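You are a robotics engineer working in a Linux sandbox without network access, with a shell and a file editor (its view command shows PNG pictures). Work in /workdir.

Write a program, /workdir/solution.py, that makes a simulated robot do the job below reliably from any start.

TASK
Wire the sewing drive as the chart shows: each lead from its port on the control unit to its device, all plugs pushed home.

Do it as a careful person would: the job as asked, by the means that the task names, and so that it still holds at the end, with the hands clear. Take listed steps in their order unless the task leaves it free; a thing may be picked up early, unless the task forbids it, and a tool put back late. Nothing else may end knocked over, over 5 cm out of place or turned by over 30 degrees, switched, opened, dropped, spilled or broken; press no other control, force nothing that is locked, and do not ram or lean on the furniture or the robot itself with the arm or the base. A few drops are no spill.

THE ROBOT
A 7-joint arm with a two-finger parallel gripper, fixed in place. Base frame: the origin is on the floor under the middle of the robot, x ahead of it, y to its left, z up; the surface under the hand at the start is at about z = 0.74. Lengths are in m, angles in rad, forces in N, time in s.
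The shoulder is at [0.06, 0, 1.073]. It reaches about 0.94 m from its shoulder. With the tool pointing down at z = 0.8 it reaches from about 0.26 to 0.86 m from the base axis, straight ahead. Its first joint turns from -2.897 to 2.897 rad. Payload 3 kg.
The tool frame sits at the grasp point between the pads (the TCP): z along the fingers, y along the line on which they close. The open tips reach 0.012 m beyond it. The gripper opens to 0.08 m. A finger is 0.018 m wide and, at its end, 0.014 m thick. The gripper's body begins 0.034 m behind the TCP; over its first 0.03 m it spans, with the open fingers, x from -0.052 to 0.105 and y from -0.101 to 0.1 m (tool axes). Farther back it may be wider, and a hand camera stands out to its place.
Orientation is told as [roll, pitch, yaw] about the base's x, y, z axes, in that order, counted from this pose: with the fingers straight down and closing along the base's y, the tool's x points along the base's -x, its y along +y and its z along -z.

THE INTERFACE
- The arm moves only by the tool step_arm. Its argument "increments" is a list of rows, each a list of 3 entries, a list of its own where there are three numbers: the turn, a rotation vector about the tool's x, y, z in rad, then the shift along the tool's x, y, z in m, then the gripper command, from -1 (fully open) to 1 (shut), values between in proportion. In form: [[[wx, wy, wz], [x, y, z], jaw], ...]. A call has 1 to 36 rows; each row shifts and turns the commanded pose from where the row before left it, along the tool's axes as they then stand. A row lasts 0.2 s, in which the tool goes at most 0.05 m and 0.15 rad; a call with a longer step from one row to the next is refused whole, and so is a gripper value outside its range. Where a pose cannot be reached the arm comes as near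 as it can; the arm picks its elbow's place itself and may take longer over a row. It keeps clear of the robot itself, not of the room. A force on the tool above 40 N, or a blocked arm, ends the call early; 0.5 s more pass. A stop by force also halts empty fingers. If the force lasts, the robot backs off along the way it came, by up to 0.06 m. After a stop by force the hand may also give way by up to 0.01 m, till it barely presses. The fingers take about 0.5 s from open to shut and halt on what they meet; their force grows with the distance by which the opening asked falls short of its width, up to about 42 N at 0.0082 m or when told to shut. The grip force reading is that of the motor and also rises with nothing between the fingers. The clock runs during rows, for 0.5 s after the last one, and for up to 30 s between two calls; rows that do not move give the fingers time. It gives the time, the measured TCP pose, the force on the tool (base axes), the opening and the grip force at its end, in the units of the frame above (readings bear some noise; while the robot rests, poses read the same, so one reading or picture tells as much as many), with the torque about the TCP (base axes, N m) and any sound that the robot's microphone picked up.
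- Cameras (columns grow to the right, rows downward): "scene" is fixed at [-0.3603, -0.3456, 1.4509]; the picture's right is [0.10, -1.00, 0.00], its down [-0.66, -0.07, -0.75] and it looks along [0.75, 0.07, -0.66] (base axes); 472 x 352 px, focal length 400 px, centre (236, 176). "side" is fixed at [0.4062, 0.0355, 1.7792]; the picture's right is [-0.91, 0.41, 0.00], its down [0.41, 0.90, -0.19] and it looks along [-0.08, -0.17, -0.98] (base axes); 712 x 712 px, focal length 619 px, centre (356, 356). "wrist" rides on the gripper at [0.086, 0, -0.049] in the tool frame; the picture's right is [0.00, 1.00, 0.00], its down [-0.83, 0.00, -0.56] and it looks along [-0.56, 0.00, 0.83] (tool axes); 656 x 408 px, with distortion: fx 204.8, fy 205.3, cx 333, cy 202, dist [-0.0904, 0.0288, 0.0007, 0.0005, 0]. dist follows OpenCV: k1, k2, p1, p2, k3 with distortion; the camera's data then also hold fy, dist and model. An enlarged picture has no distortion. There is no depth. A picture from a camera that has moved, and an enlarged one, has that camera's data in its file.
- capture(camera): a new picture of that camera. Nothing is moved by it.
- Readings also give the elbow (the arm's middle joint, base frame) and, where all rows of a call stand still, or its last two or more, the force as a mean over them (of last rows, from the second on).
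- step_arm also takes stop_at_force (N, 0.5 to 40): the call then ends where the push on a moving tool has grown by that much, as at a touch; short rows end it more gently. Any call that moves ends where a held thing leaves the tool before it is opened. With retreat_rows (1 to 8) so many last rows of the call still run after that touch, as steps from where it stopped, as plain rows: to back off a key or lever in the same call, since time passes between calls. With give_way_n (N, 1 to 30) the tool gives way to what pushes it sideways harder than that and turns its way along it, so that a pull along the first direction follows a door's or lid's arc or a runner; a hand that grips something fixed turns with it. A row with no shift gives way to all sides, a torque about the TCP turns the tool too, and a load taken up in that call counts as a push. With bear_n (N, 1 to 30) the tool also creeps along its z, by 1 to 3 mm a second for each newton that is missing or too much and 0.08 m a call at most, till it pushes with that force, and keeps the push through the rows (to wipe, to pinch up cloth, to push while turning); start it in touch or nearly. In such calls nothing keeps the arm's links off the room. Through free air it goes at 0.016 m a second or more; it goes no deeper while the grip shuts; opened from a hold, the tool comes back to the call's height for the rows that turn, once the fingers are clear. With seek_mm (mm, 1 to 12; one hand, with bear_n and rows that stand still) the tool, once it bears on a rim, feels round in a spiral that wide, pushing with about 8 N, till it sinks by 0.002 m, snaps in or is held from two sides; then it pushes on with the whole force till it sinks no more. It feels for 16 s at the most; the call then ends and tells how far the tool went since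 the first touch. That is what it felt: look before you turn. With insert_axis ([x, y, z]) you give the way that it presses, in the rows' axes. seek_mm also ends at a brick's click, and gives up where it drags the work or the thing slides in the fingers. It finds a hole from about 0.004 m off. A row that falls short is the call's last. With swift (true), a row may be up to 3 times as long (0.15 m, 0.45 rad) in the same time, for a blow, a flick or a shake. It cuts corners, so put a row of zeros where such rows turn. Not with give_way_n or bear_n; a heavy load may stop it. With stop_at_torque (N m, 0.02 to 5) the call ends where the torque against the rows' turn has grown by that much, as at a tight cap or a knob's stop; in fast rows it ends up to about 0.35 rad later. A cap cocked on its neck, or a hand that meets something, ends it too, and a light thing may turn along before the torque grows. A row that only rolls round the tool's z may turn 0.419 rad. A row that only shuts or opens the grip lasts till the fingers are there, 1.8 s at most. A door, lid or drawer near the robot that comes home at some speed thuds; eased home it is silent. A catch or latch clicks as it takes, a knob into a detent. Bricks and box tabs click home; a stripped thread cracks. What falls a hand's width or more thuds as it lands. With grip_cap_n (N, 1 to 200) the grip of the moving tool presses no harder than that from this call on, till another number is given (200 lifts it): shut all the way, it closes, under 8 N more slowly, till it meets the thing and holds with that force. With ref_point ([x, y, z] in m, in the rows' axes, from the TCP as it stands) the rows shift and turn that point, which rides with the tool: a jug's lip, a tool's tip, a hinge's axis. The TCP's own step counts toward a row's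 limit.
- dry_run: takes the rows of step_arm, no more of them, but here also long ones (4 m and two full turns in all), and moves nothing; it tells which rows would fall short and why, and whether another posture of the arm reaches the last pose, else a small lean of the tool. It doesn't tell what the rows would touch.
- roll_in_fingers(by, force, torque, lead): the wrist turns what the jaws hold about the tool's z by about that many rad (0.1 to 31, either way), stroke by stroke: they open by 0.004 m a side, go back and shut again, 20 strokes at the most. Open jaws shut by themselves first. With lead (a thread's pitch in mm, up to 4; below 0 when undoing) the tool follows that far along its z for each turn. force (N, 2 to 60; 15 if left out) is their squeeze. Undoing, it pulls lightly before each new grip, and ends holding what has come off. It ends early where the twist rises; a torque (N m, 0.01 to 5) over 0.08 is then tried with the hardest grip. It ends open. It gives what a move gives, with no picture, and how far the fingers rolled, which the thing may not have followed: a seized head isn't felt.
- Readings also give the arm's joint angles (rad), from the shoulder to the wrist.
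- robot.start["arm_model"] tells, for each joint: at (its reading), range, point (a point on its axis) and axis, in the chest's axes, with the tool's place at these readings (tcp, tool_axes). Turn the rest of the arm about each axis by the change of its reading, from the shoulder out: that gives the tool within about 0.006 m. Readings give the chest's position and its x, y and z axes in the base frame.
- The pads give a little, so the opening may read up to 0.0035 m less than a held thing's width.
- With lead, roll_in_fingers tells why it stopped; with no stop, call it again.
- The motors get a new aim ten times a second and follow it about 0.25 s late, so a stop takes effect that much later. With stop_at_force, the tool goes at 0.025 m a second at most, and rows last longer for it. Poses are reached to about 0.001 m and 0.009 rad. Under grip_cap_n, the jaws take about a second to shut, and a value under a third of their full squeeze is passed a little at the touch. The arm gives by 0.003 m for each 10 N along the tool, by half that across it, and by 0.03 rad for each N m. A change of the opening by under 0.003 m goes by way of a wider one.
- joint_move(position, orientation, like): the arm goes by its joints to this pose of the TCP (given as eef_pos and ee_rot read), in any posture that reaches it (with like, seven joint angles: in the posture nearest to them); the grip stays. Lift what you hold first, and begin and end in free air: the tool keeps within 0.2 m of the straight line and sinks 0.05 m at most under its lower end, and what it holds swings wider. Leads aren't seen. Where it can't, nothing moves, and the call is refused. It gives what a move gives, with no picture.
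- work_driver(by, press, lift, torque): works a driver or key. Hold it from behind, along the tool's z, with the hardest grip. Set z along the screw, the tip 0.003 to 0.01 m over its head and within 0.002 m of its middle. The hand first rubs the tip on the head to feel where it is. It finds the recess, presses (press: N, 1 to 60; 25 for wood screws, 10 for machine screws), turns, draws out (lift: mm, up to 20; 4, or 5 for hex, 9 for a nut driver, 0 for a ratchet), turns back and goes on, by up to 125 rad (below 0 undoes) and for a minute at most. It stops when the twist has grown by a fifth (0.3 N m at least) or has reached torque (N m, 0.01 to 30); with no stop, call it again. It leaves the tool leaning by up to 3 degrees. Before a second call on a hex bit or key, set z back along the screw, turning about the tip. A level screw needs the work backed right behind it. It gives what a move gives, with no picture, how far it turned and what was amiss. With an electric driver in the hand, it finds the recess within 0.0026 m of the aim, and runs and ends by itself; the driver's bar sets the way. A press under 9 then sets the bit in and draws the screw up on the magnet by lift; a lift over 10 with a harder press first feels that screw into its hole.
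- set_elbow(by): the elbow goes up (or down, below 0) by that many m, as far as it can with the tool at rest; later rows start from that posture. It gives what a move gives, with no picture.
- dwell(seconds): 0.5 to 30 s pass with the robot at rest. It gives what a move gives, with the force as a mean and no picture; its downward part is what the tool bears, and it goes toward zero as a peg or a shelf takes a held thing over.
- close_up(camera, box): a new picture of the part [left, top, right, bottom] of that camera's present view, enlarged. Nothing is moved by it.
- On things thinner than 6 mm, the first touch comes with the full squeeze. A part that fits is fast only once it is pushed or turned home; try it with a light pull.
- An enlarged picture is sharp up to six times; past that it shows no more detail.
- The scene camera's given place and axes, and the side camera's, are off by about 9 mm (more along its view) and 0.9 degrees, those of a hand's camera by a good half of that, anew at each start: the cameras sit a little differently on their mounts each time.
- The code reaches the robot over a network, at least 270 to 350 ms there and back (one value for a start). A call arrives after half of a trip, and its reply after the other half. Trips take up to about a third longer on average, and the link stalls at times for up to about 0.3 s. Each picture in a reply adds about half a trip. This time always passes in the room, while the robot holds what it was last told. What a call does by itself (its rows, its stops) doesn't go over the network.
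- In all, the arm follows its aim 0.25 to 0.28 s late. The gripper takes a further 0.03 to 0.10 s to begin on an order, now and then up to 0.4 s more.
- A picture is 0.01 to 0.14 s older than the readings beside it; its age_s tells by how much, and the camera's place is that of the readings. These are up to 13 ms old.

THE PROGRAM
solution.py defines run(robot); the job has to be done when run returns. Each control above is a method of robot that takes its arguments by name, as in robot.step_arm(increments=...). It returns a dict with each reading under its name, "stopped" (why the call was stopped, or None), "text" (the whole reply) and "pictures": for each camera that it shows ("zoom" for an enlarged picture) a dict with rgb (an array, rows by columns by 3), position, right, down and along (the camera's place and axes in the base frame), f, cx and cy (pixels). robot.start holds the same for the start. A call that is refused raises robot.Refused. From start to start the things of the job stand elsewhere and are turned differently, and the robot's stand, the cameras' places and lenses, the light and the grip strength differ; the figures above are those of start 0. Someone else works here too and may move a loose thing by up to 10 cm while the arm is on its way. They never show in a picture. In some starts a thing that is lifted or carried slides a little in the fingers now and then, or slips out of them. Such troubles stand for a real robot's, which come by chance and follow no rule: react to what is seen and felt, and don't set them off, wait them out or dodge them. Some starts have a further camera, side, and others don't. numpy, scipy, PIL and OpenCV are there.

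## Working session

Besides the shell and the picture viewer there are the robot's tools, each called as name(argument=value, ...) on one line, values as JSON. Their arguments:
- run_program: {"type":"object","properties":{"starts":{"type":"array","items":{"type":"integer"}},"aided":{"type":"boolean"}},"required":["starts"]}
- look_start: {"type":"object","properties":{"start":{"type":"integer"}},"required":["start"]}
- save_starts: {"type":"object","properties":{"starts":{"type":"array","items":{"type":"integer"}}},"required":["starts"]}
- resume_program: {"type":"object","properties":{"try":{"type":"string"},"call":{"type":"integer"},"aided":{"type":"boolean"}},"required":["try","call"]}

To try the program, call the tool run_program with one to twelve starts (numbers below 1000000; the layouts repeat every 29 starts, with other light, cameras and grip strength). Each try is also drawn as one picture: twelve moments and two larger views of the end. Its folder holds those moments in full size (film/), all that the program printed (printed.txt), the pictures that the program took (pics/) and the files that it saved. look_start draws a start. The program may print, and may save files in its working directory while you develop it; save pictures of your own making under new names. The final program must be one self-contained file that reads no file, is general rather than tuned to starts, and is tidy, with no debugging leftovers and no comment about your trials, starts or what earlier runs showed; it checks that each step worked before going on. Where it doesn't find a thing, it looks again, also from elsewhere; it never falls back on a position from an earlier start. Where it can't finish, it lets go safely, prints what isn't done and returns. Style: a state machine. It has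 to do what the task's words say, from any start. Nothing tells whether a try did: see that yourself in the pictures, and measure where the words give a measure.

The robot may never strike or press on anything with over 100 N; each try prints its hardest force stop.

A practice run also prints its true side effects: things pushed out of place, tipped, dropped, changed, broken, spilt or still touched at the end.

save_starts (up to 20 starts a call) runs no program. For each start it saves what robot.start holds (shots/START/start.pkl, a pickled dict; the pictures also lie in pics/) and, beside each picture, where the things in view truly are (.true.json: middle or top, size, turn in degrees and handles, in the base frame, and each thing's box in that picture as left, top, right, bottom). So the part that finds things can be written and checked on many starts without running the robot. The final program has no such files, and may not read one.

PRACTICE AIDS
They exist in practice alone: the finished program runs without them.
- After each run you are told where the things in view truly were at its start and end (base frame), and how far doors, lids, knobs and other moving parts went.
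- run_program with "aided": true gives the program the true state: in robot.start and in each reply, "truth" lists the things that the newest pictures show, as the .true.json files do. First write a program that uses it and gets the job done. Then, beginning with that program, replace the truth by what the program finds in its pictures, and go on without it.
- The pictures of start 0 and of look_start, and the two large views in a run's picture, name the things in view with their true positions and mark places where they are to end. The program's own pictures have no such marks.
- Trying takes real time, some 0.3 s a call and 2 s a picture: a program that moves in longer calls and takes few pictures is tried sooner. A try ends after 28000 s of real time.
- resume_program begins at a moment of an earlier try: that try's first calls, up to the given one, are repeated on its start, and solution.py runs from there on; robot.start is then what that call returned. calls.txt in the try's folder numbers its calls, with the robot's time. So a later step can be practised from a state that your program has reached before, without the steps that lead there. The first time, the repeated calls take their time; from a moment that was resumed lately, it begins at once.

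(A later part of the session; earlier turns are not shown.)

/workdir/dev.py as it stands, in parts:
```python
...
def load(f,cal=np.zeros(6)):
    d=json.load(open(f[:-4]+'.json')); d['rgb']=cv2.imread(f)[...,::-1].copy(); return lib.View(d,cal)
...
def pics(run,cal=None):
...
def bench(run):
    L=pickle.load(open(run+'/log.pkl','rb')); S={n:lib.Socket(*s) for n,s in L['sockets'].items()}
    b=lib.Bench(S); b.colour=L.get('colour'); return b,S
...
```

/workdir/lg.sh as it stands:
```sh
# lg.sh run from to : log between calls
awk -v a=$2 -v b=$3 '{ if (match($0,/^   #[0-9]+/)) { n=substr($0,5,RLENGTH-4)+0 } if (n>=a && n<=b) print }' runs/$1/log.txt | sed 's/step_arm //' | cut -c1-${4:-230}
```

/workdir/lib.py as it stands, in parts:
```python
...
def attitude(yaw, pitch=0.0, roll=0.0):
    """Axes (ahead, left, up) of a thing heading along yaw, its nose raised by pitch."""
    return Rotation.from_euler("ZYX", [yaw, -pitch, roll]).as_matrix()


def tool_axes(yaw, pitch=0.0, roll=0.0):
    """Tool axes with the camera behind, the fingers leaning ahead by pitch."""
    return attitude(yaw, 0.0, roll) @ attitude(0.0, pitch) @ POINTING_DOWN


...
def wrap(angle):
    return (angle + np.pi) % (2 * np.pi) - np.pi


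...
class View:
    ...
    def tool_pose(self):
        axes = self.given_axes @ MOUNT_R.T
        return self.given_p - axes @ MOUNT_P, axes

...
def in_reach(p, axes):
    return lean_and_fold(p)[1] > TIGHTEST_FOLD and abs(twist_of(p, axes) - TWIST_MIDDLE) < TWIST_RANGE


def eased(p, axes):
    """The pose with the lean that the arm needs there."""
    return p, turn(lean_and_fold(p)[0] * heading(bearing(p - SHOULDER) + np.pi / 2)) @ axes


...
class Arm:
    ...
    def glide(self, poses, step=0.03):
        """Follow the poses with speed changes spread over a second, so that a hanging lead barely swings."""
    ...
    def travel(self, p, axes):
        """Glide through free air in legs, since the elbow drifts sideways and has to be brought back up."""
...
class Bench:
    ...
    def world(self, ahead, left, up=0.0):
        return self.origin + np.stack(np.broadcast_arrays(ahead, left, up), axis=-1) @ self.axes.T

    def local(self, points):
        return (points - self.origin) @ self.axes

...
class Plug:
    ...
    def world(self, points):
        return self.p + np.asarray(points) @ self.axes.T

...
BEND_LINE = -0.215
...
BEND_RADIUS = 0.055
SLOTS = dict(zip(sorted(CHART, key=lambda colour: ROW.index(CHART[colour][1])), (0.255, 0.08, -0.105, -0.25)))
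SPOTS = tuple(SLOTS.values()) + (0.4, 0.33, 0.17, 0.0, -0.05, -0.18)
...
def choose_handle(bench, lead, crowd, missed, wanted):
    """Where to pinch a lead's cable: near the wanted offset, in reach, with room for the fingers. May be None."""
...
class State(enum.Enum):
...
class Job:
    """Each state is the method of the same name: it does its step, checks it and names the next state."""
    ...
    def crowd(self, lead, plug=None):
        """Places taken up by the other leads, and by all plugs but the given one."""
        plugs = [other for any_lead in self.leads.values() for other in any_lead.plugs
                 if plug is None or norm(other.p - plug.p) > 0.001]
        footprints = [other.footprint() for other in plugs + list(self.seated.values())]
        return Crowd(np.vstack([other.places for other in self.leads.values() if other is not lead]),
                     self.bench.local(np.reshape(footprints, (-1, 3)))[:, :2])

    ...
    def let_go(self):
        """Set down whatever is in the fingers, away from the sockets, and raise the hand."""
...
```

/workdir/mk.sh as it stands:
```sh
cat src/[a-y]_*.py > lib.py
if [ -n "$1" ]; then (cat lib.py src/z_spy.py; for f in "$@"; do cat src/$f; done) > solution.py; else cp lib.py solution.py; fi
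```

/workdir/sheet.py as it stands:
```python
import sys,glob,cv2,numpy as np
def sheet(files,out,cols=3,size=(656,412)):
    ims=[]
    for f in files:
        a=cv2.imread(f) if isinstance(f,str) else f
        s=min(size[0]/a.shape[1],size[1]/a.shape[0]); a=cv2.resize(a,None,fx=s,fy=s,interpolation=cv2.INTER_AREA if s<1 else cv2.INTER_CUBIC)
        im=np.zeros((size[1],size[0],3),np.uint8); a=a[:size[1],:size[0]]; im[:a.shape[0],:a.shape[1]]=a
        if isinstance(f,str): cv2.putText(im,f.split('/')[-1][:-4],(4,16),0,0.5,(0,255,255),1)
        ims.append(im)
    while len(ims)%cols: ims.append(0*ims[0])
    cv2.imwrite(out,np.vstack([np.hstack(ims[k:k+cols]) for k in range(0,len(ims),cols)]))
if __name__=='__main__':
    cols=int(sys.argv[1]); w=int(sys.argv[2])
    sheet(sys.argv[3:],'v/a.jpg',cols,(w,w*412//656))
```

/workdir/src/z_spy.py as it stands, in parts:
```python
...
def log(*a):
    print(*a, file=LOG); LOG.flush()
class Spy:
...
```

View /workdir/v/a.jpg

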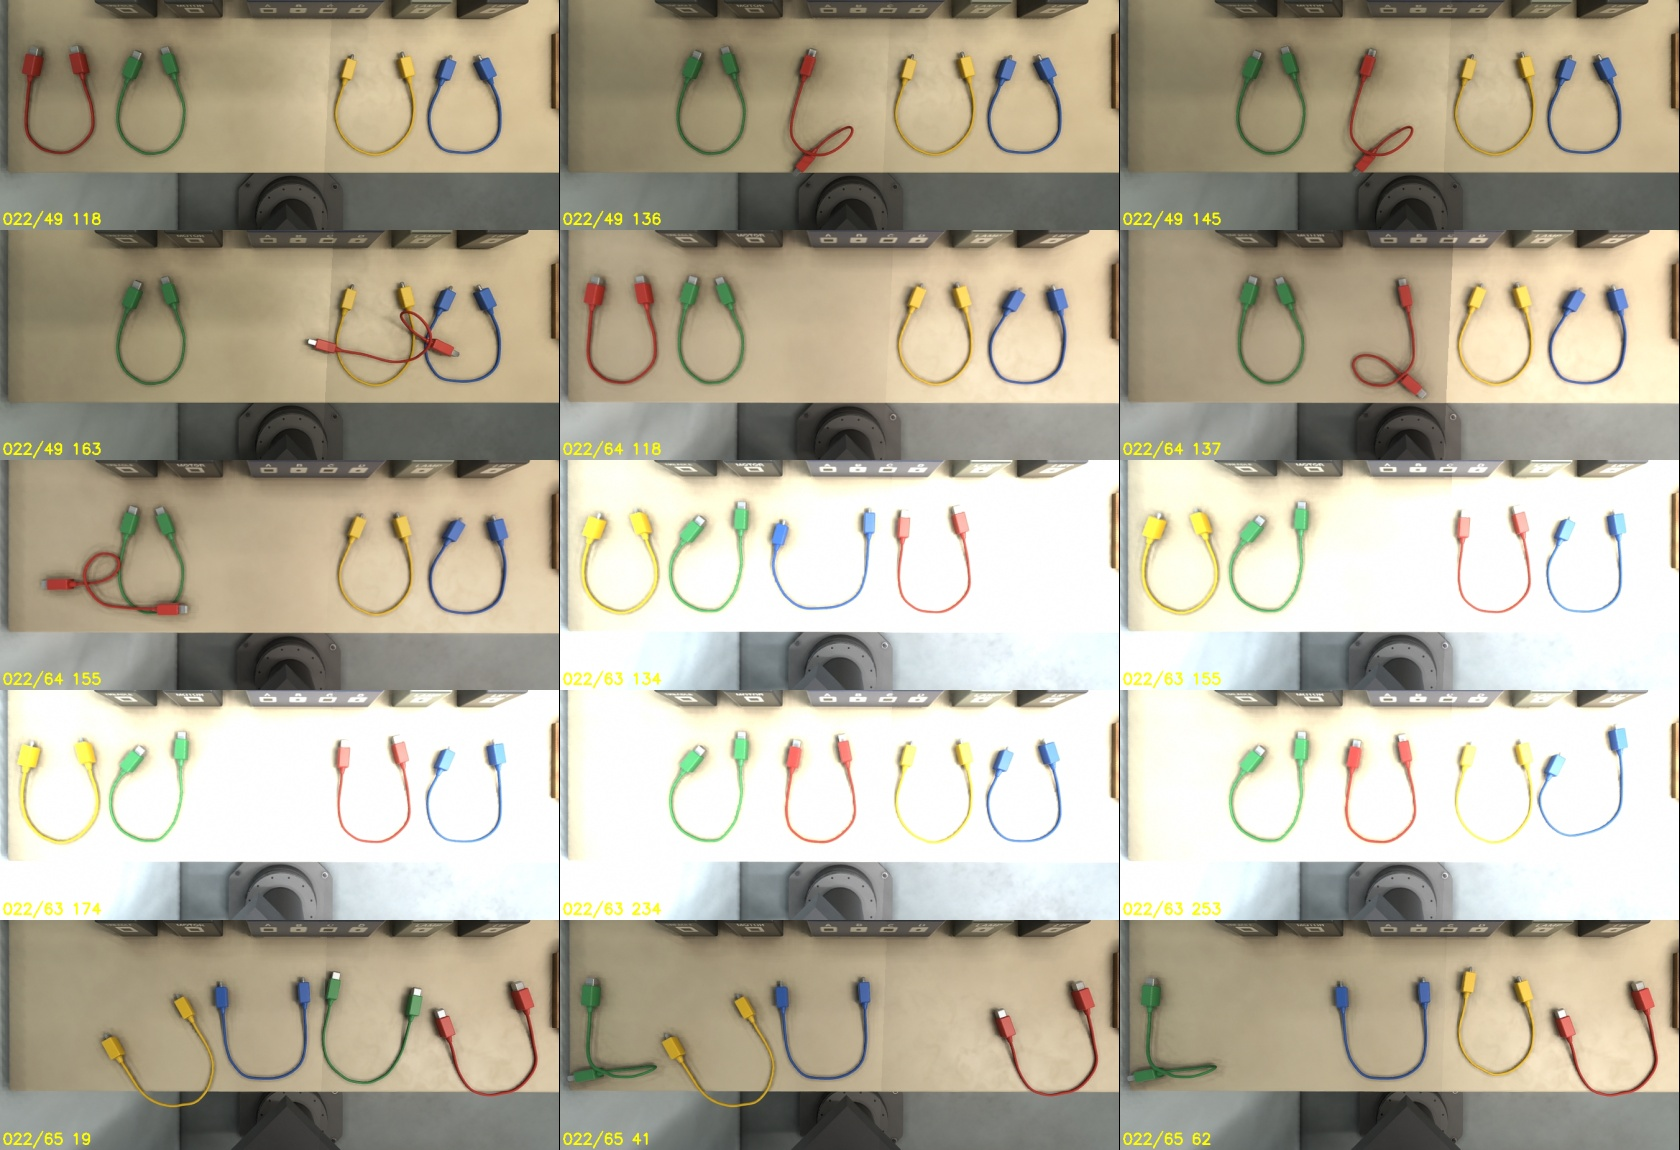

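```bash
cd /workdir; sh lg.sh 022_start49 118 135 260 | grep -v 'lead \|STATE'; echo; sh lg.sh 022_start64 119 136 260| grep -v 'lead \|STATE'; echo;  sh lg.sh 022_start65 20 40 260| grep -v 'lead \|STATE'; ls runs/022_start49/film runs/022_start64/film runs/022_start65/film | tr '\n' ' '
```

```text
   #118 close_up wrist
   #119 close_up wrist
    plan ready ['green', 'yellow', 'blue'] stuck [] [('red', 0.08)]
    carry red [-0.215  0.079  0.025] handle [-0.216  0.401] 92 s -0.001
   #120 joint_move t=284.4 p=[-0.0205, 0.5487, 0.9102] q=[1.66, 0.25, 0.05, 2.2, -0.03, 0.7, -0.65] F=[-0.8, 0.1, -0.1] w=0.0799 
   #121 t=286.4 p=[-0.0196, 0.5489, 0.8009] q=[1.67, 0.49, 0.04, 2.19, -0.04, 0.47, -0.65] F=[-0.7, 0.6, 1.0] w=0.0479 
   #122 close_up wrist
   #123 t=289.2 p=[-0.0221, 0.5487, 0.7702] q=[1.67, 0.56, 0.04, 2.17, -0.05, 0.41, -0.63] F=[0.2, 0.4, -0.2] w=0.0188 
   #124 t=291.4 p=[-0.0195, 0.5485, 0.7583] q=[1.67, 0.59, 0.04, 2.16, -0.05, 0.39, -0.63] F=[0.4, 0.0, 0.6] w=0.0188 
   #125 t=292.9 p=[-0.0206, 0.5477, 0.7537] q=[1.68, 0.6, 0.03, 2.16, -0.07, 0.38, -0.62] F=[0.9, 0.3, 0.4] w=0.0188 
   #126 t=295.5 p=[-0.0204, 0.5478, 0.7529] q=[1.68, 0.6, 0.03, 2.16, -0.07, 0.38, -0.62] F=[0.8, 0.9, -0.3] w=0.0034 ['mean force: [0.1, 0.01, 0.08]']
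   #127 t=299.9 p=[0.0599, 0.6282, 1.001] q=[1.52, 0.3, 0.06, 1.85, -0.02, 0.99, -0.81] F=[0.0, -0.4, 0.1] w=0.0034 
   #128 t=304.2 p=[0.294, 0.4104, 1.0028] q=[1.28, -0.14, -0.23, 2.41, -0.04, 0.87, -1.28] F=[0.2, 0.4, 0.4] w=0.0034 
   #129 t=308.9 p=[0.2164, 0.3293, 0.7888] q=[1.25, 0.2, -0.09, 2.8, 0.13, 0.14, -1.33] F=[0.7, 0.6, -0.2] w=0.0034 
   #130 t=310.9 p=[0.2108, 0.3239, 0.7722] q=[1.22, 0.26, -0.04, 2.81, 0.15, 0.08, -1.34] F=[0.3, -0.7, 0.4] w=0.0034 ["stopped in row 6: the force on the tool changed by as much as was asked; the commanded pose now lies on the row's line, as far along as the 
   #131 t=312.4 p=[0.2107, 0.3239, 0.7722] q=[1.22, 0.26, -0.04, 2.81, 0.15, 0.08, -1.34] F=[0.2, 0.5, 1.0] w=0.0245 ['mean force: [0.06, 0.2, 0.01]']
   #132 t=314.1 p=[0.2103, 0.3248, 0.8022] q=[1.27, 0.14, -0.11, 2.84, 0.1, 0.15, -1.29] F=[0.1, 0.2, -0.3] w=0.0245 
   #133 t=316.3 p=[0.2114, 0.3247, 0.9129] q=[1.25, -0.27, -0.12, 2.85, -0.06, 0.57, -1.18] F=[1.1, -0.2, -0.2] w=0.0794 
   #134 close_up wrist
   #135 joint_move t=319.8 p=[0.3267, 0.3991, 1.0843] q=[1.03, -0.0, -0.08, 1.99, 0.06, 1.5, 0.16] F=[0.9, 0.3, -0.4] w=0.0794 

   #119 close_up wrist
    plan ready ['green', 'yellow', 'blue'] stuck [] [('red', 0.08)]
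    carry red [-0.215  0.081  0.025] handle [-0.216  0.401] 89 s 0.001
   #120 joint_move t=288.6 p=[-0.0199, 0.5483, 0.9094] q=[1.66, 0.25, 0.05, 2.2, -0.02, 0.7, -0.61] F=[-0.9, 1.3, -0.2] w=0.0797 
   #121 t=290.5 p=[-0.0186, 0.5468, 0.7997] q=[1.65, 0.49, 0.06, 2.2, -0.06, 0.46, -0.59] F=[-0.4, -0.4, -0.7] w=0.0449 
   #122 close_up wrist
   #123 t=292.9 p=[-0.02, 0.548, 0.7719] q=[1.68, 0.56, 0.03, 2.17, -0.04, 0.41, -0.6] F=[-0.5, 0.7, -0.2] w=0.0178 
   #124 t=295.4 p=[-0.0205, 0.547, 0.7574] q=[1.68, 0.59, 0.03, 2.17, -0.04, 0.39, -0.6] F=[-0.2, -0.4, -0.3] w=0.0178 
   #125 t=296.8 p=[-0.0202, 0.547, 0.7543] q=[1.68, 0.6, 0.03, 2.16, -0.04, 0.38, -0.6] F=[-0.3, -0.3, -0.5] w=0.0178 
   #126 t=297.9 p=[-0.0201, 0.5471, 0.7532] q=[1.68, 0.6, 0.03, 2.16, -0.05, 0.38, -0.6] F=[0.0, 0.2, -0.3] w=0.0178 
   #127 t=300.6 p=[-0.0201, 0.5471, 0.7532] q=[1.68, 0.6, 0.03, 2.16, -0.05, 0.38, -0.6] F=[0.9, 0.3, 0.9] w=0.0033 ['mean force: [0.07, 0.2, 0.01]']
   #128 t=305.1 p=[0.0619, 0.625, 1.0012] q=[1.54, 0.3, 0.03, 1.86, -0.01, 0.99, -0.77] F=[0.3, 0.0, -0.1] w=0.0033 
   #129 t=309.3 p=[0.2973, 0.4092, 0.9992] q=[1.21, -0.13, -0.16, 2.42, -0.03, 0.85, -1.29] F=[0.2, 0.3, -0.7] w=0.0033 
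   #130 t=314.0 p=[0.2152, 0.3293, 0.7899] q=[1.28, 0.2, -0.11, 2.81, 0.17, 0.13, -1.34] F=[0.8, -0.1, 0.2] w=0.0033 
   #131 t=316.4 p=[0.2077, 0.3214, 0.7649] q=[1.22, 0.29, -0.03, 2.81, 0.21, 0.04, -1.37] F=[-0.3, 1.0, 0.6] w=0.0033 
   #132 t=317.9 p=[0.2076, 0.3213, 0.7649] q=[1.22, 0.29, -0.03, 2.81, 0.21, 0.04, -1.37] F=[0.2, 0.6, -0.6] w=0.0243 ['mean force: [0.01, 0.07, -0.15]']
   #133 t=319.6 p=[0.2068, 0.3209, 0.7946] q=[1.3, 0.17, -0.12, 2.85, 0.15, 0.13, -1.32] F=[0.3, 0.4, -1.3] w=0.0243 
   #134 t=321.9 p=[0.2079, 0.321, 0.904] q=[1.35, -0.26, -0.24, 2.86, -0.12, 0.54, -1.13] F=[0.2, -0.4, -0.3] w=0.0799 
   #135 close_up wrist
   #136 joint_move t=325.4 p=[0.3274, 0.3985, 1.085] q=[1.14, 0.0, -0.18, 1.98, 0.06, 1.5, 0.16] F=[-0.3, -0.1, 0.7] w=0.0799 

   #20 close_up wrist
    plan ready [] stuck [] [('green', 0.4), ('yellow', -0.105), ('green', 0.255), ('red', 0.4), ('blue', -0.25), ('red', 0.08)]
    carry green [-0.206  0.4    0.025] handle [-0.216 -0.044] 48 s 0.032
   #21 joint_move t=46.0 p=[0.2609, 0.1979, 0.9098] q=[0.47, -0.37, 0.34, 2.87, 0.15, 0.93, -0.96] F=[0.1, -0.6, 0.3] w=0.0799 
   #22 t=47.9 p=[0.2602, 0.1994, 0.8012] q=[0.41, 0.06, 0.36, 2.88, -0.05, 0.5, -0.81] F=[0.2, -0.5, -0.4] w=0.0181 
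   #23 close_up wrist
   #24 t=50.2 p=[0.2615, 0.1979, 0.7705] q=[0.43, 0.19, 0.29, 2.86, -0.21, 0.38, -0.7] F=[0.7, 0.1, -0.4] w=0.0181 
   #25 t=52.6 p=[0.2598, 0.197, 0.7596] q=[0.84, 0.27, -0.2, 2.99, -0.49, -0.13, -0.49] F=[0.0, -0.2, -0.4] w=0.0181 
   #26 t=54.0 p=[0.2602, 0.1979, 0.7543] q=[0.88, 0.29, -0.23, 2.98, -0.47, -0.14, -0.49] F=[-0.3, 0.4, 0.0] w=0.0181 
   #27 t=55.1 p=[0.2605, 0.198, 0.7532] q=[0.89, 0.3, -0.23, 2.98, -0.47, -0.14, -0.49] F=[1.3, -0.3, -0.2] w=0.0181 
   #28 t=57.5 p=[0.2605, 0.1981, 0.7533] q=[0.89, 0.3, -0.23, 2.98, -0.47, -0.14, -0.49] F=[-0.3, 0.3, -0.3] w=0.0032 ['mean force: [-0.04, 0.11, 0.11]']
   #29 t=62.2 p=[0.3596, 0.2323, 1.039] q=[0.27, -0.52, 0.38, 2.64, 0.22, 0.99, -1.15] F=[0.1, 0.3, -0.2] w=0.0032 
   #30 joint_move t=63.9 p=[0.3594, 0.2323, 1.0391] q=[0.65, -0.49, 0.01, 2.65, 0.0, 0.97, -0.97] F=[0.3, 0.1, -0.5] w=0.0032 
   #31 t=67.7 p=[0.2111, 0.4075, 1.0348] q=[0.91, -0.31, 0.3, 2.49, 0.11, 0.95, -0.81] F=[0.7, -0.6, -1.5] w=0.0035 
   #32 t=71.3 p=[0.0606, 0.5825, 1.0336] q=[1.06, 0.16, 0.53, 1.99, -0.09, 1.02, -0.42] F=[0.2, 0.4, -0.9] w=0.0035 
   #33 joint_move t=73.3 p=[0.0602, 0.5823, 1.0333] q=[1.57, 0.14, -0.0, 1.99, -0.0, 1.01, -0.49] F=[-0.9, -0.2, -0.3] w=0.0036 
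   #34 t=78.2 p=[-0.0396, 0.5254, 0.7939] q=[1.7, 0.47, 0.05, 2.26, -0.04, 0.42, -0.28] F=[0.5, 0.4, 0.1] w=0.0036 
   #35 t=80.8 p=[-0.0454, 0.5186, 0.7653] q=[1.73, 0.53, 0.03, 2.26, -0.06, 0.36, -0.24] F=[-0.9, 0.8, 0.4] w=0.0036 
   #36 t=82.3 p=[-0.0454, 0.5187, 0.7654] q=[1.73, 0.53, 0.03, 2.26, -0.06, 0.36, -0.24] F=[-0.5, -0.1, 0.2] w=0.0243 ['mean force: [0.37, 0.04, 0.19]']
   #37 t=84.1 p=[-0.046, 0.5185, 0.7942] q=[1.74, 0.45, 0.02, 2.28, -0.03, 0.4, -0.26] F=[0.3, 0.1, -0.7] w=0.0243 
   #38 t=86.4 p=[-0.0452, 0.5182, 0.9049] q=[1.71, 0.2, 0.06, 2.3, -0.02, 0.65, -0.26] F=[0.0, -1.0, 0.3] w=0.0799 
   #39 close_up wrist
   #40 joint_move t=89.5 p=[0.2932, 0.3622, 1.0847] q=[0.98, -0.15, -0.01, 2.16, 0.06, 1.47, 0.17] F=[-0.2, -1.1, 0.0] w=0.0799 
runs/022_start49/film: 00_0s.png 01_23s.png 02_68s.png 03_96s.png 04_143s.png 05_188s.png 06_285s.png 07_353s.png 08_504s.png 09_623s.png 10_811s.png 11_857s.png  runs/022_start64/film: 00_0s.png 01_35s.png 02_80s.png 03_128s.png 04_191s.png 05_273s.png 06_393s.png 07_551s.png 08_764s.png 09_898s.png 10_1055s.png 11_1225s.png  runs/022_start65/film: 00_0s.png 01_24s.png 02_68s.png 03_98s.png 04_130s.png 05_170s.png 06_239s.png 07_308s.png 08_381s.png 09_474s.png 10_653s.png 11_734s.png 
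```

```bash
cd /workdir; cat > src/z_x2.py <<'EOF'
import random
RNG=random.Random()
PATHS={'old':((0.125, 0.26, 1), (0.119, 0.19, 1), (0.068, 0.15, 0.6), (0.026, 0.08, 0.2),(0.01, 0.05, 0.1), (0.0, 0.025, 0)),
 'new':((0.18,0.26,1),(0.175,0.2,1),(0.12,0.172,0.85),(0.07,0.14,0.55),(0.027,0.085,0.2),(0.01,0.05,0.1),(0.0,0.025,0))}
VAR='old'
def laying_path(bench, spot, offset):
    global VAR
    VAR=RNG.choice(['old','new'])
    arc = np.clip(offset / BEND_RADIUS, -np.pi / 2, np.pi / 2)
    rest = np.array([BEND_LINE + BEND_RADIUS * (1 - np.cos(arc) - abs(arc)) + abs(offset), spot + BEND_RADIUS * np.sin(arc)])
    twist = -np.clip(9.3 * offset, -0.9, 0.9)
    poses = []
    for ahead, height, hang in PATHS[VAR]:
        place = rest + attitude(twist)[:2, :2] @ [ahead + 0.3 * hang * abs(offset), -0.7 * hang * offset]
        poses.append(eased(bench.world(min(place[0],-0.035), min(place[1], max(SPOTS)), height + hang * abs(offset)), tool_axes(bench.yaw + np.pi / 2 + twist)))
    return [pose for pose in poses if in_reach(*pose)]
class X(Dev):
    extra=None; last=None; count=collections.Counter()
    def choose(s):
        b=s.bench
        if s.last:
            c,var,spot,off,n=s.last; L=s.leads[c]; s.last=None
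            bad=len(L.plugs)==2 and max(abs(wrap(p.yaw-b.yaw)) for p in L.plugs)>1.4 or (len(L.plugs)==2 and not L.whole)
            log('RESULT',var,c,s.count[c],spot,round(off,3),n,'BAD' if bad else 'ok',[(*(b.local(p.p)[:2]*1e3).round().astype(int).tolist(),round(np.degrees(wrap(p.yaw-b.yaw)))) for p in L.plugs],len(L.line)*2)
            if bad: return State.DONE
        if s.carries>18: return State.DONE
        if s.extra is None:
            r=Job.choose(s)
            if r is State.PINCH_CABLE: return r
            s.extra=[(c,sp) for c in ('red','green','red','green','yellow') for sp in (0.4,SLOTS[c])]
        if not s.extra: return State.DONE
        c,spot=s.extra.pop(0); s.lead=s.leads[c]
        s.handle=choose_handle(b,s.lead,s.crowd(s.lead),s.missed,0.0)
        if not s.handle: return State.DONE
        s.path=laying_path(b,spot,s.handle.offset)
        return State.PINCH_CABLE
    def lay_down(s):
        s.arm.travel(*s.path[0])
        s.robot.capture(camera='wrist')
        c=s.lead.colour; s.count[c]+=1
        s.last=(c,VAR,round(float(s.bench.local(s.path[-1][0])[1]),2),s.handle.offset,s.robot.n)
        s.arm.glide(s.path[:-1] or s.path, step=0.02)
        s.robot.capture(camera='wrist')
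        return State.RELEASE_LEAD
    def finish(s): s.let_go()
def run(robot):
    global JOB
    JOB=X(Spy(robot))
    try: JOB.run()
    except Exception: log(traceback.format_exc()); raise
EOF
sh mk.sh z_dev5.py z_x2.py; python3 - <<'EOF'
import pickle,glob
seen={}
for f in sorted(glob.glob('/workdir/runs/*/log.pkl')):
    try: c=pickle.load(open(f,'rb')).get('colour')
    except Exception: continue
    if c is not None: seen[int(f.split('start')[1].split('/')[0])]=c
print(sorted((int(c.mean()),s,c.astype(int).tolist()) for s,c in seen.items()))
EOF
```

```text
[(121, 9, [141, 123, 100]), (134, 45, [146, 137, 121]), (148, 37, [171, 151, 122]), (149, 57, [169, 150, 129]), (150, 42, [173, 152, 126]), (153, 24, [161, 156, 142]), (156, 0, [171, 160, 138]), (156, 22, [168, 161, 141]), (156, 39, [176, 161, 133]), (157, 16, [165, 163, 145]), (158, 17, [164, 161, 151]), (158, 65, [176, 163, 136]), (164, 25, [180, 170, 142]), (165, 2, [186, 167, 142]), (165, 5, [176, 172, 149]), (168, 18, [185, 172, 149]), (169, 27, [185, 174, 149]), (170, 41, [186, 176, 149]), (170, 43, [186, 173, 151]), (172, 62, [196, 172, 148]), (173, 10, [188, 176, 156]), (173, 15, [197, 175, 149]), (176, 4, [194, 180, 155]), (176, 28, [196, 180, 154]), (177, 47, [188, 182, 162]), (178, 49, [200, 184, 150]), (179, 46, [197, 183, 158]), (182, 64, [205, 186, 155]), (183, 58, [214, 186, 151]), (186, 59, [209, 189, 160]), (189, 50, [209, 196, 162]), (190, 8, [205, 198, 167]), (190, 20, [219, 194, 159]), (191, 1, [206, 196, 173]), (194, 14, [219, 198, 167]), (195, 7, [219, 200, 167]), (196, 3, [217, 203, 168]), (198, 21, [221, 204, 171]), (202, 11, [225, 206, 175]), (203, 13, [221, 208, 182]), (207, 19, [234, 209, 179]), (211, 26, [233, 214, 188]), (213, 60, [230, 219, 192]), (215, 61, [249, 219, 178]), (216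, 12, [254, 221, 174]), (216, 23, [229, 221, 198]), (220, 6, [240, 222, 199]), (254, 63, [255, 255, 254])]
```

run_program(starts=[49,64,65,43,9,4,6,21], aided=true)

```text
start 49: the program ran to its end; ended at 260 s after 115 calls; force stops 0; side effects: none; picture: runs/023_start49/film.png
truly, at the start (base frame, m): green lead middle [0.302, 0.25, 0.743]; green plug middle [0.386, 0.317, 0.748], turned -87.0 degrees; green plug middle [0.401, 0.213, 0.748], turned -74.0 degrees; yellow lead middle [0.117, 0.511, 0.743]; yellow plug middle [0.125, 0.622, 0.748], turned -40.0 degrees; yellow plug middle [0.225, 0.538, 0.748], turned -40.0 degrees; red lead middle [0.457, 0.119, 0.743]; red plug middle [0.521, 0.212, 0.748], turned -70.0 degrees; red plug middle [0.566, 0.09, 0.748], turned -70.0 degrees; blue lead middle [0.252, 0.363, 0.743]; blue plug middle [0.247, 0.472, 0.748], turned -36.0 degrees; blue plug middle [0.358, 0.404, 0.748], turned -34.0 degrees; wiring chart middle [0.589, 0.634, 0.873], turned -54.0 degrees
truly, at the end (base frame, m): green lead middle [0.12, 0.478, 0.743]; green plug middle [0.147, 0.58, 0.748], turned -49.0 degrees; green plug middle [0.217, 0.516, 0.748], turned -34.0 degrees; yellow lead middle [0.371, 0.225, 0.743]; yellow plug middle [0.403, 0.318, 0.748], turned -57.0 degrees; yellow plug middle [0.465, 0.262, 0.748], turned -31.0 degrees; red lead middle [-0.002, 0.576, 0.77]; red plug middle [-0.019, 0.607, 0.748], turned -165.0 degrees; red plug middle [0.074, 0.536, 0.75], turned 9.0 degrees; blue lead middle [0.252, 0.363, 0.743]; blue plug middle [0.247, 0.472, 0.748], turned -36.0 degrees; blue plug middle [0.358, 0.404, 0.748], turned -34.0 degrees

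start 64: the program ran to its end; ended at 816 s after 365 calls; force stops 0; side effects: none; picture: runs/023_start64/film.png
truly, at the start (base frame, m): green lead middle [0.368, 0.192, 0.743]; green plug middle [0.358, 0.305, 0.748], turned -30.0 degrees; green plug middle [0.47, 0.239, 0.748], turned -30.0 degrees; yellow lead middle [0.076, 0.556, 0.743]; yellow plug middle [0.115, 0.661, 0.748], turned -56.0 degrees; yellow plug middle [0.188, 0.553, 0.748], turned -56.0 degrees; red lead middle [0.471, 0.057, 0.743]; red plug middle [0.476, 0.17, 0.748], turned -37.0 degrees; red plug middle [0.579, 0.091, 0.748], turned -37.0 degrees; blue lead middle [0.193, 0.383, 0.743]; blue plug middle [0.268, 0.466, 0.748], turned -78.0 degrees; blue plug middle [0.295, 0.339, 0.748], turned -78.0 degrees; pink footbed middle [0.657, 0.057, 0.762], turned -45.0 degrees; cork midsole middle [0.721, -0.007, 0.766], turned -45.0 degrees; sole board middle [0.721, -0.007, 0.75], turned -45.0 degrees; heel strap middle [0.767, 0.145, 0.771], turned -45.0 degrees
truly, at the end (base frame, m): green lead middle [0.12, 0.479, 0.743]; green plug middle [0.155, 0.574, 0.748], turned -60.0 degrees; green plug middle [0.212, 0.516, 0.748], turned -27.0 degrees; yellow lead middle [0.372, 0.225, 0.743]; yellow plug middle [0.404, 0.322, 0.748], turned -55.0 degrees; yellow plug middle [0.469, 0.258, 0.748], turned -34.0 degrees; red lead middle [0.242, 0.355, 0.743]; red plug middle [0.279, 0.451, 0.748], turned -56.0 degrees; red plug middle [0.339, 0.388, 0.748], turned -35.0 degrees; blue lead middle [0.474, 0.122, 0.743]; blue plug middle [0.508, 0.218, 0.748], turned -53.0 degrees; blue plug middle [0.569, 0.157, 0.748], turned -36.0 degrees

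start 65: the program ran to its end; ended at 679 s after 309 calls; force stops 0; side effects: none; picture: runs/023_start65/film.png
truly, at the start (base frame, m): green lead middle [0.307, 0.193, 0.743]; green plug middle [0.348, 0.298, 0.748], turned -56.0 degrees; green plug middle [0.42, 0.19, 0.748], turned -56.0 degrees; yellow lead middle [0.073, 0.372, 0.743]; yellow plug middle [0.035, 0.477, 0.748], turned -16.0 degrees; yellow plug middle [0.16, 0.442, 0.748], turned -16.0 degrees; red lead middle [0.45, 0.021, 0.743]; red plug middle [0.431, 0.132, 0.748], turned -25.0 degrees; red plug middle [0.549, 0.076, 0.748], turned -25.0 degrees; blue lead middle [0.202, 0.301, 0.743]; blue plug middle [0.213, 0.412, 0.748], turned -42.0 degrees; blue plug middle [0.31, 0.326, 0.748], turned -42.0 degrees
truly, at the end (base frame, m): green lead middle [-0.019, 0.534, 0.749]; green plug middle [-0.004, 0.518, 0.748], turned -164.0 degrees; green plug middle [0.072, 0.576, 0.748], turned -26.0 degrees; yellow lead middle [0.337, 0.189, 0.743]; yellow plug middle [0.373, 0.287, 0.748], turned -54.0 degrees; yellow plug middle [0.432, 0.219, 0.748], turned -36.0 degrees; red lead middle [0.205, 0.319, 0.743]; red plug middle [0.248, 0.412, 0.748], turned -59.0 degrees; red plug middle [0.297, 0.353, 0.748], turned -32.0 degrees; blue lead middle [0.438, 0.085, 0.743]; blue plug middle [0.472, 0.179, 0.748], turned -58.0 degrees; blue plug middle [0.53, 0.119, 0.748], turned -29.0 degrees

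start 43: the program ran to its end; ended at 827 s after 372 calls; force stops 0; side effects: none; picture: runs/023_start43/film.png
truly, at the start (base frame, m): green lead middle [0.337, 0.153, 0.743]; green plug middle [0.299, 0.26, 0.748], turned -16.0 degrees; green plug middle [0.425, 0.225, 0.748], turned -16.0 degrees; yellow lead middle [0.074, 0.417, 0.743]; yellow plug middle [0.056, 0.528, 0.748], turned -26.0 degrees; yellow plug middle [0.172, 0.47, 0.748], turned -26.0 degrees; red lead middle [0.406, 0.048, 0.743]; red plug middle [0.432, 0.158, 0.748], turned -48.0 degrees; red plug middle [0.519, 0.061, 0.748], turned -48.0 degrees; blue lead middle [0.244, 0.29, 0.743]; blue plug middle [0.232, 0.389, 0.748], turned -21.0 degrees; blue plug middle [0.353, 0.342, 0.748], turned -21.0 degrees; wiring chart middle [0.595, 0.542, 0.873], turned -61.0 degrees
truly, at the end (base frame, m): green lead middle [0.081, 0.445, 0.743]; green plug middle [0.12, 0.538, 0.748], turned -59.0 degrees; green plug middle [0.17, 0.486, 0.748], turned -28.0 degrees; yellow lead middle [0.335, 0.188, 0.743]; yellow plug middle [0.373, 0.283, 0.748], turned -59.0 degrees; yellow plug middle [0.432, 0.215, 0.748], turned -35.0 degrees; red lead middle [0.208, 0.316, 0.743]; red plug middle [0.253, 0.405, 0.748], turned -62.0 degrees; red plug middle [0.301, 0.351, 0.748], turned -33.0 degrees; blue lead middle [0.444, 0.086, 0.743]; blue plug middle [0.482, 0.175, 0.748], turned -44.0 degrees; blue plug middle [0.543, 0.116, 0.748], turned -23.0 degrees

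start 9: the program ran to its end; ended at 796 s after 375 calls; force stops 0; side effects: none; picture: runs/023_start9/film.png
truly, at the start (base frame, m): green lead middle [0.265, 0.264, 0.743]; green plug middle [0.32, 0.363, 0.748], turned -64.0 degrees; green plug middle [0.377, 0.246, 0.748], turned -64.0 degrees; yellow lead middle [0.046, 0.556, 0.743]; yellow plug middle [0.092, 0.657, 0.748], turned -60.0 degrees; yellow plug middle [0.157, 0.544, 0.748], turned -60.0 degrees; red lead middle [0.361, 0.116, 0.743]; red plug middle [0.422, 0.211, 0.748], turned -68.0 degrees; red plug middle [0.471, 0.09, 0.748], turned -68.0 degrees; blue lead middle [0.14, 0.343, 0.743]; blue plug middle [0.147, 0.454, 0.748], turned -40.0 degrees; blue plug middle [0.248, 0.372, 0.748], turned -40.0 degrees; pink footbed middle [0.587, 0.057, 0.762], turned -45.0 degrees; heel strap middle [0.696, 0.145, 0.771], turned -45.0 degrees; cork midsole middle [0.651, -0.007, 0.766], turned -45.0 degrees; sole board middle [0.651, -0.007, 0.75], turned -45.0 degrees
truly, at the end (base frame, m): green lead middle [0.049, 0.482, 0.743]; green plug middle [0.086, 0.577, 0.748], turned -57.0 degrees; green plug middle [0.147, 0.513, 0.748], turned -37.0 degrees; yellow lead middle [0.299, 0.223, 0.743]; yellow plug middle [0.335, 0.317, 0.748], turned -59.0 degrees; yellow plug middle [0.389, 0.258, 0.748], turned -27.0 degrees; red lead middle [0.17, 0.354, 0.743]; red plug middle [0.213, 0.444, 0.748], turned -63.0 degrees; red plug middle [0.259, 0.391, 0.748], turned -27.0 degrees; blue lead middle [0.402, 0.123, 0.743]; blue plug middle [0.438, 0.214, 0.748], turned -58.0 degrees; blue plug middle [0.487, 0.164, 0.748], turned -26.0 degrees

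start 4: the program ran to its end; ended at 485 s after 217 calls; force stops 0; side effects: none; picture: runs/023_start4/film.png
truly, at the start (base frame, m): green lead middle [0.221, 0.25, 0.743]; green plug middle [0.294, 0.329, 0.748], turned -80.0 degrees; green plug middle [0.329, 0.213, 0.748], turned -76.0 degrees; yellow lead middle [0.096, 0.372, 0.745]; yellow plug middle [0.092, 0.482, 0.748], turned -33.0 degrees; yellow plug middle [0.202, 0.413, 0.748], turned -35.0 degrees; red lead middle [0.418, 0.052, 0.743]; red plug middle [0.373, 0.155, 0.748], turned -12.0 degrees; red plug middle [0.501, 0.129, 0.748], turned -12.0 degrees; blue lead middle [0.148, 0.346, 0.744]; blue plug middle [0.168, 0.462, 0.748], turned -38.0 degrees; blue plug middle [0.24, 0.372, 0.748], turned -31.0 degrees
truly, at the end (base frame, m): green lead middle [-0.056, 0.569, 0.747]; green plug middle [-0.05, 0.514, 0.748], turned -178.0 degrees; green plug middle [0.012, 0.641, 0.748], turned -14.0 degrees; yellow lead middle [0.3, 0.225, 0.743]; yellow plug middle [0.329, 0.321, 0.748], turned -53.0 degrees; yellow plug middle [0.398, 0.26, 0.748], turned -36.0 degrees; red lead middle [0.171, 0.355, 0.743]; red plug middle [0.205, 0.452, 0.748], turned -55.0 degrees; red plug middle [0.268, 0.39, 0.748], turned -34.0 degrees; blue lead middle [0.401, 0.122, 0.743]; blue plug middle [0.436, 0.215, 0.748], turned -55.0 degrees; blue plug middle [0.495, 0.158, 0.748], turned -34.0 degrees

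start 6: the program ran to its end; ended at 502 s after 220 calls; force stops 0; side effects: none; picture: runs/023_start6/film.png
truly, at the start (base frame, m): green lead middle [0.368, 0.192, 0.743]; green plug middle [0.358, 0.305, 0.748], turned -30.0 degrees; green plug middle [0.47, 0.239, 0.748], turned -30.0 degrees; yellow lead middle [0.076, 0.556, 0.743]; yellow plug middle [0.115, 0.661, 0.748], turned -56.0 degrees; yellow plug middle [0.188, 0.553, 0.748], turned -56.0 degrees; red lead middle [0.471, 0.057, 0.743]; red plug middle [0.476, 0.17, 0.748], turned -37.0 degrees; red plug middle [0.579, 0.091, 0.748], turned -37.0 degrees; blue lead middle [0.193, 0.383, 0.743]; blue plug middle [0.268, 0.466, 0.748], turned -78.0 degrees; blue plug middle [0.295, 0.339, 0.748], turned -78.0 degrees; wiring chart middle [0.599, 0.61, 0.873], turned -46.0 degrees
truly, at the end (base frame, m): green lead middle [-0.004, 0.547, 0.785]; green plug middle [-0.015, 0.598, 0.748], turned -109.0 degrees; green plug middle [0.039, 0.574, 0.748], turned 35.0 degrees; yellow lead middle [0.371, 0.225, 0.743]; yellow plug middle [0.402, 0.319, 0.748], turned -61.0 degrees; yellow plug middle [0.463, 0.26, 0.748], turned -25.0 degrees; red lead middle [0.243, 0.358, 0.743]; red plug middle [0.278, 0.452, 0.748], turned -54.0 degrees; red plug middle [0.339, 0.397, 0.748], turned -35.0 degrees; blue lead middle [0.474, 0.121, 0.743]; blue plug middle [0.517, 0.198, 0.748], turned -75.0 degrees; blue plug middle [0.553, 0.165, 0.748], turned -17.0 degrees

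start 21: the program ran to its end; ended at 943 s after 435 calls; force stops 0; side effects: none; picture: runs/023_start21/film.png
truly, at the start (base frame, m): green lead middle [0.275, -0.149, 0.745]; green plug middle [0.348, -0.242, 0.748], turned -173.0 degrees; green plug middle [0.222, -0.24, 0.748], turned -169.0 degrees; yellow lead middle [0.394, -0.05, 0.743]; yellow plug middle [0.497, -0.009, 0.748], turned -104.0 degrees; yellow plug middle [0.466, -0.135, 0.748], turned -104.0 degrees; red lead middle [0.081, -0.267, 0.742]; red plug middle [0.17, -0.336, 0.748], turned -163.0 degrees; red plug middle [0.046, -0.375, 0.748], turned -163.0 degrees; blue lead middle [0.277, -0.163, 0.743]; blue plug middle [0.39, -0.169, 0.748], turned -131.0 degrees; blue plug middle [0.299, -0.274, 0.748], turned -131.0 degrees
truly, at the end (base frame, m): green lead middle [0.407, -0.046, 0.744]; green plug middle [0.439, -0.09, 0.748], turned 155.0 degrees; green plug middle [0.458, -0.129, 0.748], turned -109.0 degrees; yellow lead middle [0.151, -0.3, 0.743]; yellow plug middle [0.235, -0.341, 0.748], turned -158.0 degrees; yellow plug middle [0.186, -0.391, 0.748], turned -119.0 degrees; red lead middle [0.282, -0.167, 0.744]; red plug middle [0.339, -0.206, 0.749], turned 173.0 degrees; red plug middle [0.337, -0.248, 0.748], turned -108.0 degrees; blue lead middle [0.052, -0.4, 0.743]; blue plug middle [0.142, -0.433, 0.748], turned -150.0 degrees; blue plug middle [0.084, -0.499, 0.748], turned -127.0 degrees
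```

```bash
cd /workdir; for s in 49 64 65 43 9 4 6 21; do echo == $s; grep 'RESULT\|TROUBLE\|HANGS' runs/023_start$s/log.txt | awk '/BAD|TROUB|HANG/{print;next}{printf "%s:%s%s@%s ",$2,substr($3,1,1),$4,$5}'; echo; done; cat runs/023*/log.txt | grep RESULT | awk '{print $2,($3=="red"||$3=="green")?"usb":"round",$8}' | sort | uniq -c
```

```text
== 49
old:y1@0.4 new:g1@0.26 old:y2@-0.1 HANGS
RESULT old red 1 0.4 0.001 97 BAD [(-176, 443, 24), (-158, 329, -128)] 184

== 64
old:y1@0.4 new:g1@0.25 old:y2@-0.1 new:r1@0.4 new:b1@-0.25 new:r2@0.08 old:r3@0.4 new:r4@0.08 new:g2@0.4 old:g3@0.25 old:r5@0.4 old:r6@0.08 new:g4@0.4 new:g5@0.25 old:y3@0.4 new:y4@-0.1 
== 65
old:g1@0.4 new:y1@-0.11 old:g2@0.26 old:r1@0.4 old:b1@-0.25 old:r2@0.08 old:r3@0.4 old:r4@0.08 old:g3@0.4 new:g4@0.25 new:r5@0.4 old:r6@0.08 RESULT old green 5 0.4 0.001 296 BAD [(-175, 366, -119), (-81, 355, 20)] 184

== 43
new:y1@0.4 old:g1@0.25 old:y2@-0.1 old:r1@0.4 new:b1@-0.25 new:r2@0.08 old:r3@0.4 old:r4@0.08 old:g2@0.4 new:g3@0.25 old:r5@0.4 old:r6@0.08 new:g4@0.4 old:g5@0.25 old:y3@0.4 new:y4@-0.11 
== 9
old:y1@0.4 new:g1@0.26 new:r1@-0.1 old:b1@-0.25 old:r2@0.08 old:y2@-0.1 old:r3@0.4 old:r4@0.08 new:g2@0.4 old:g3@0.25 old:r5@0.4 new:r6@0.08 old:g4@0.4 old:g5@0.25 old:y3@0.4 old:y4@-0.11 
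== 4
new:g1@0.35 new:y1@-0.1 new:g2@0.25 old:r1@0.4 new:b1@-0.25 new:r2@0.08 new:r3@0.4 old:r4@0.08 RESULT old green 3 0.4 -0.0 204 BAD [(-209, 351, -133), (-78, 395, 32)] 102

== 6
old:y1@0.4 new:g1@0.26 new:y2@-0.1 new:r1@0.4 old:b1@-0.25 new:r2@0.08 new:r3@0.4 new:r4@0.08 HANGS
RESULT old green 2 0.4 -0.001 202 BAD [(-176, 432, 116), (-158, 379, 8)] 240

== 21
new:y1@0.25 old:r1@0.4 old:g1@-0.05 new:g2@-0.12 old:b1@-0.2 new:r2@0.08 new:g3@0.38 new:b2@-0.25 old:y2@-0.1 old:g4@0.25 new:g5@0.26 old:r3@0.4 old:r4@0.08 old:g6@0.4 new:g7@0.25 new:r5@0.4 old:r6@0.08 old:g8@0.4 old:g9@0.25 
     11 new round ok
     32 new usb ok
     17 old round ok
      4 old usb BAD
     38 old usb ok
```

```bash
cd /workdir; python3 - <<'EOF'
import dev,cv2,numpy as np
from sheet import sheet
ims=[]
for s,n in ((49,97),(65,296),(4,204),(6,202)):
    run='runs/023_start%d'%s; P=dev.pics(run); b,S=dev.bench(run)
    ks=[k for k in sorted(P) if k>=n][:3]
    for k in ks:
        im=P[k].rgb[...,::-1].copy(); cv2.putText(im,'%d %d'%(s,k),(4,22),0,0.8,(0,255,255),2); ims.append(im)
    for k in ks[:2]:
        p,_=P[k].tool_pose(); c='red' if s==49 else 'green'
        print(s,k,b.local(p).round(3),[(b.local(np.array(t['centre'])).round(3).tolist(),t.get('tilt')) for t in P[k].truth if t['name']==c+' plug'])
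sheet(ims,'v/a.jpg',3,(560,350))
EOF
```

```text
49 97 [-0.088  0.399  0.258] [([-0.084, 0.436, 0.103], 5), ([-0.089, 0.361, 0.095], 6)]
49 99 [-0.206  0.399  0.05 ] [([-0.229, 0.402, 0.012], 102), ([-0.209, 0.372, 0.008], 90)]
65 296 [-0.089  0.397  0.261] [([-0.096, 0.438, 0.102], 9), ([-0.092, 0.362, 0.102], 7)]
65 298 [-0.205  0.398  0.05 ] [([-0.19, 0.395, 0.011], 99), ([-0.082, 0.357, 0.008], 90)]
4 204 [-0.088  0.4    0.261] [([-0.092, 0.442, 0.1], 6), ([-0.079, 0.362, 0.1], 4)]
4 206 [-0.204  0.399  0.05 ] [([-0.213, 0.345, 0.01], 96), ([-0.077, 0.395, 0.008], 90)]
6 202 [-0.088  0.4    0.26 ] [([-0.106, 0.44, 0.096], 10), ([-0.101, 0.365, 0.099], 9)]
6 204 [-0.206  0.401  0.05 ] [([-0.149, 0.453, 0.019], 53), ([-0.077, 0.375, 0.011], 78)]
```

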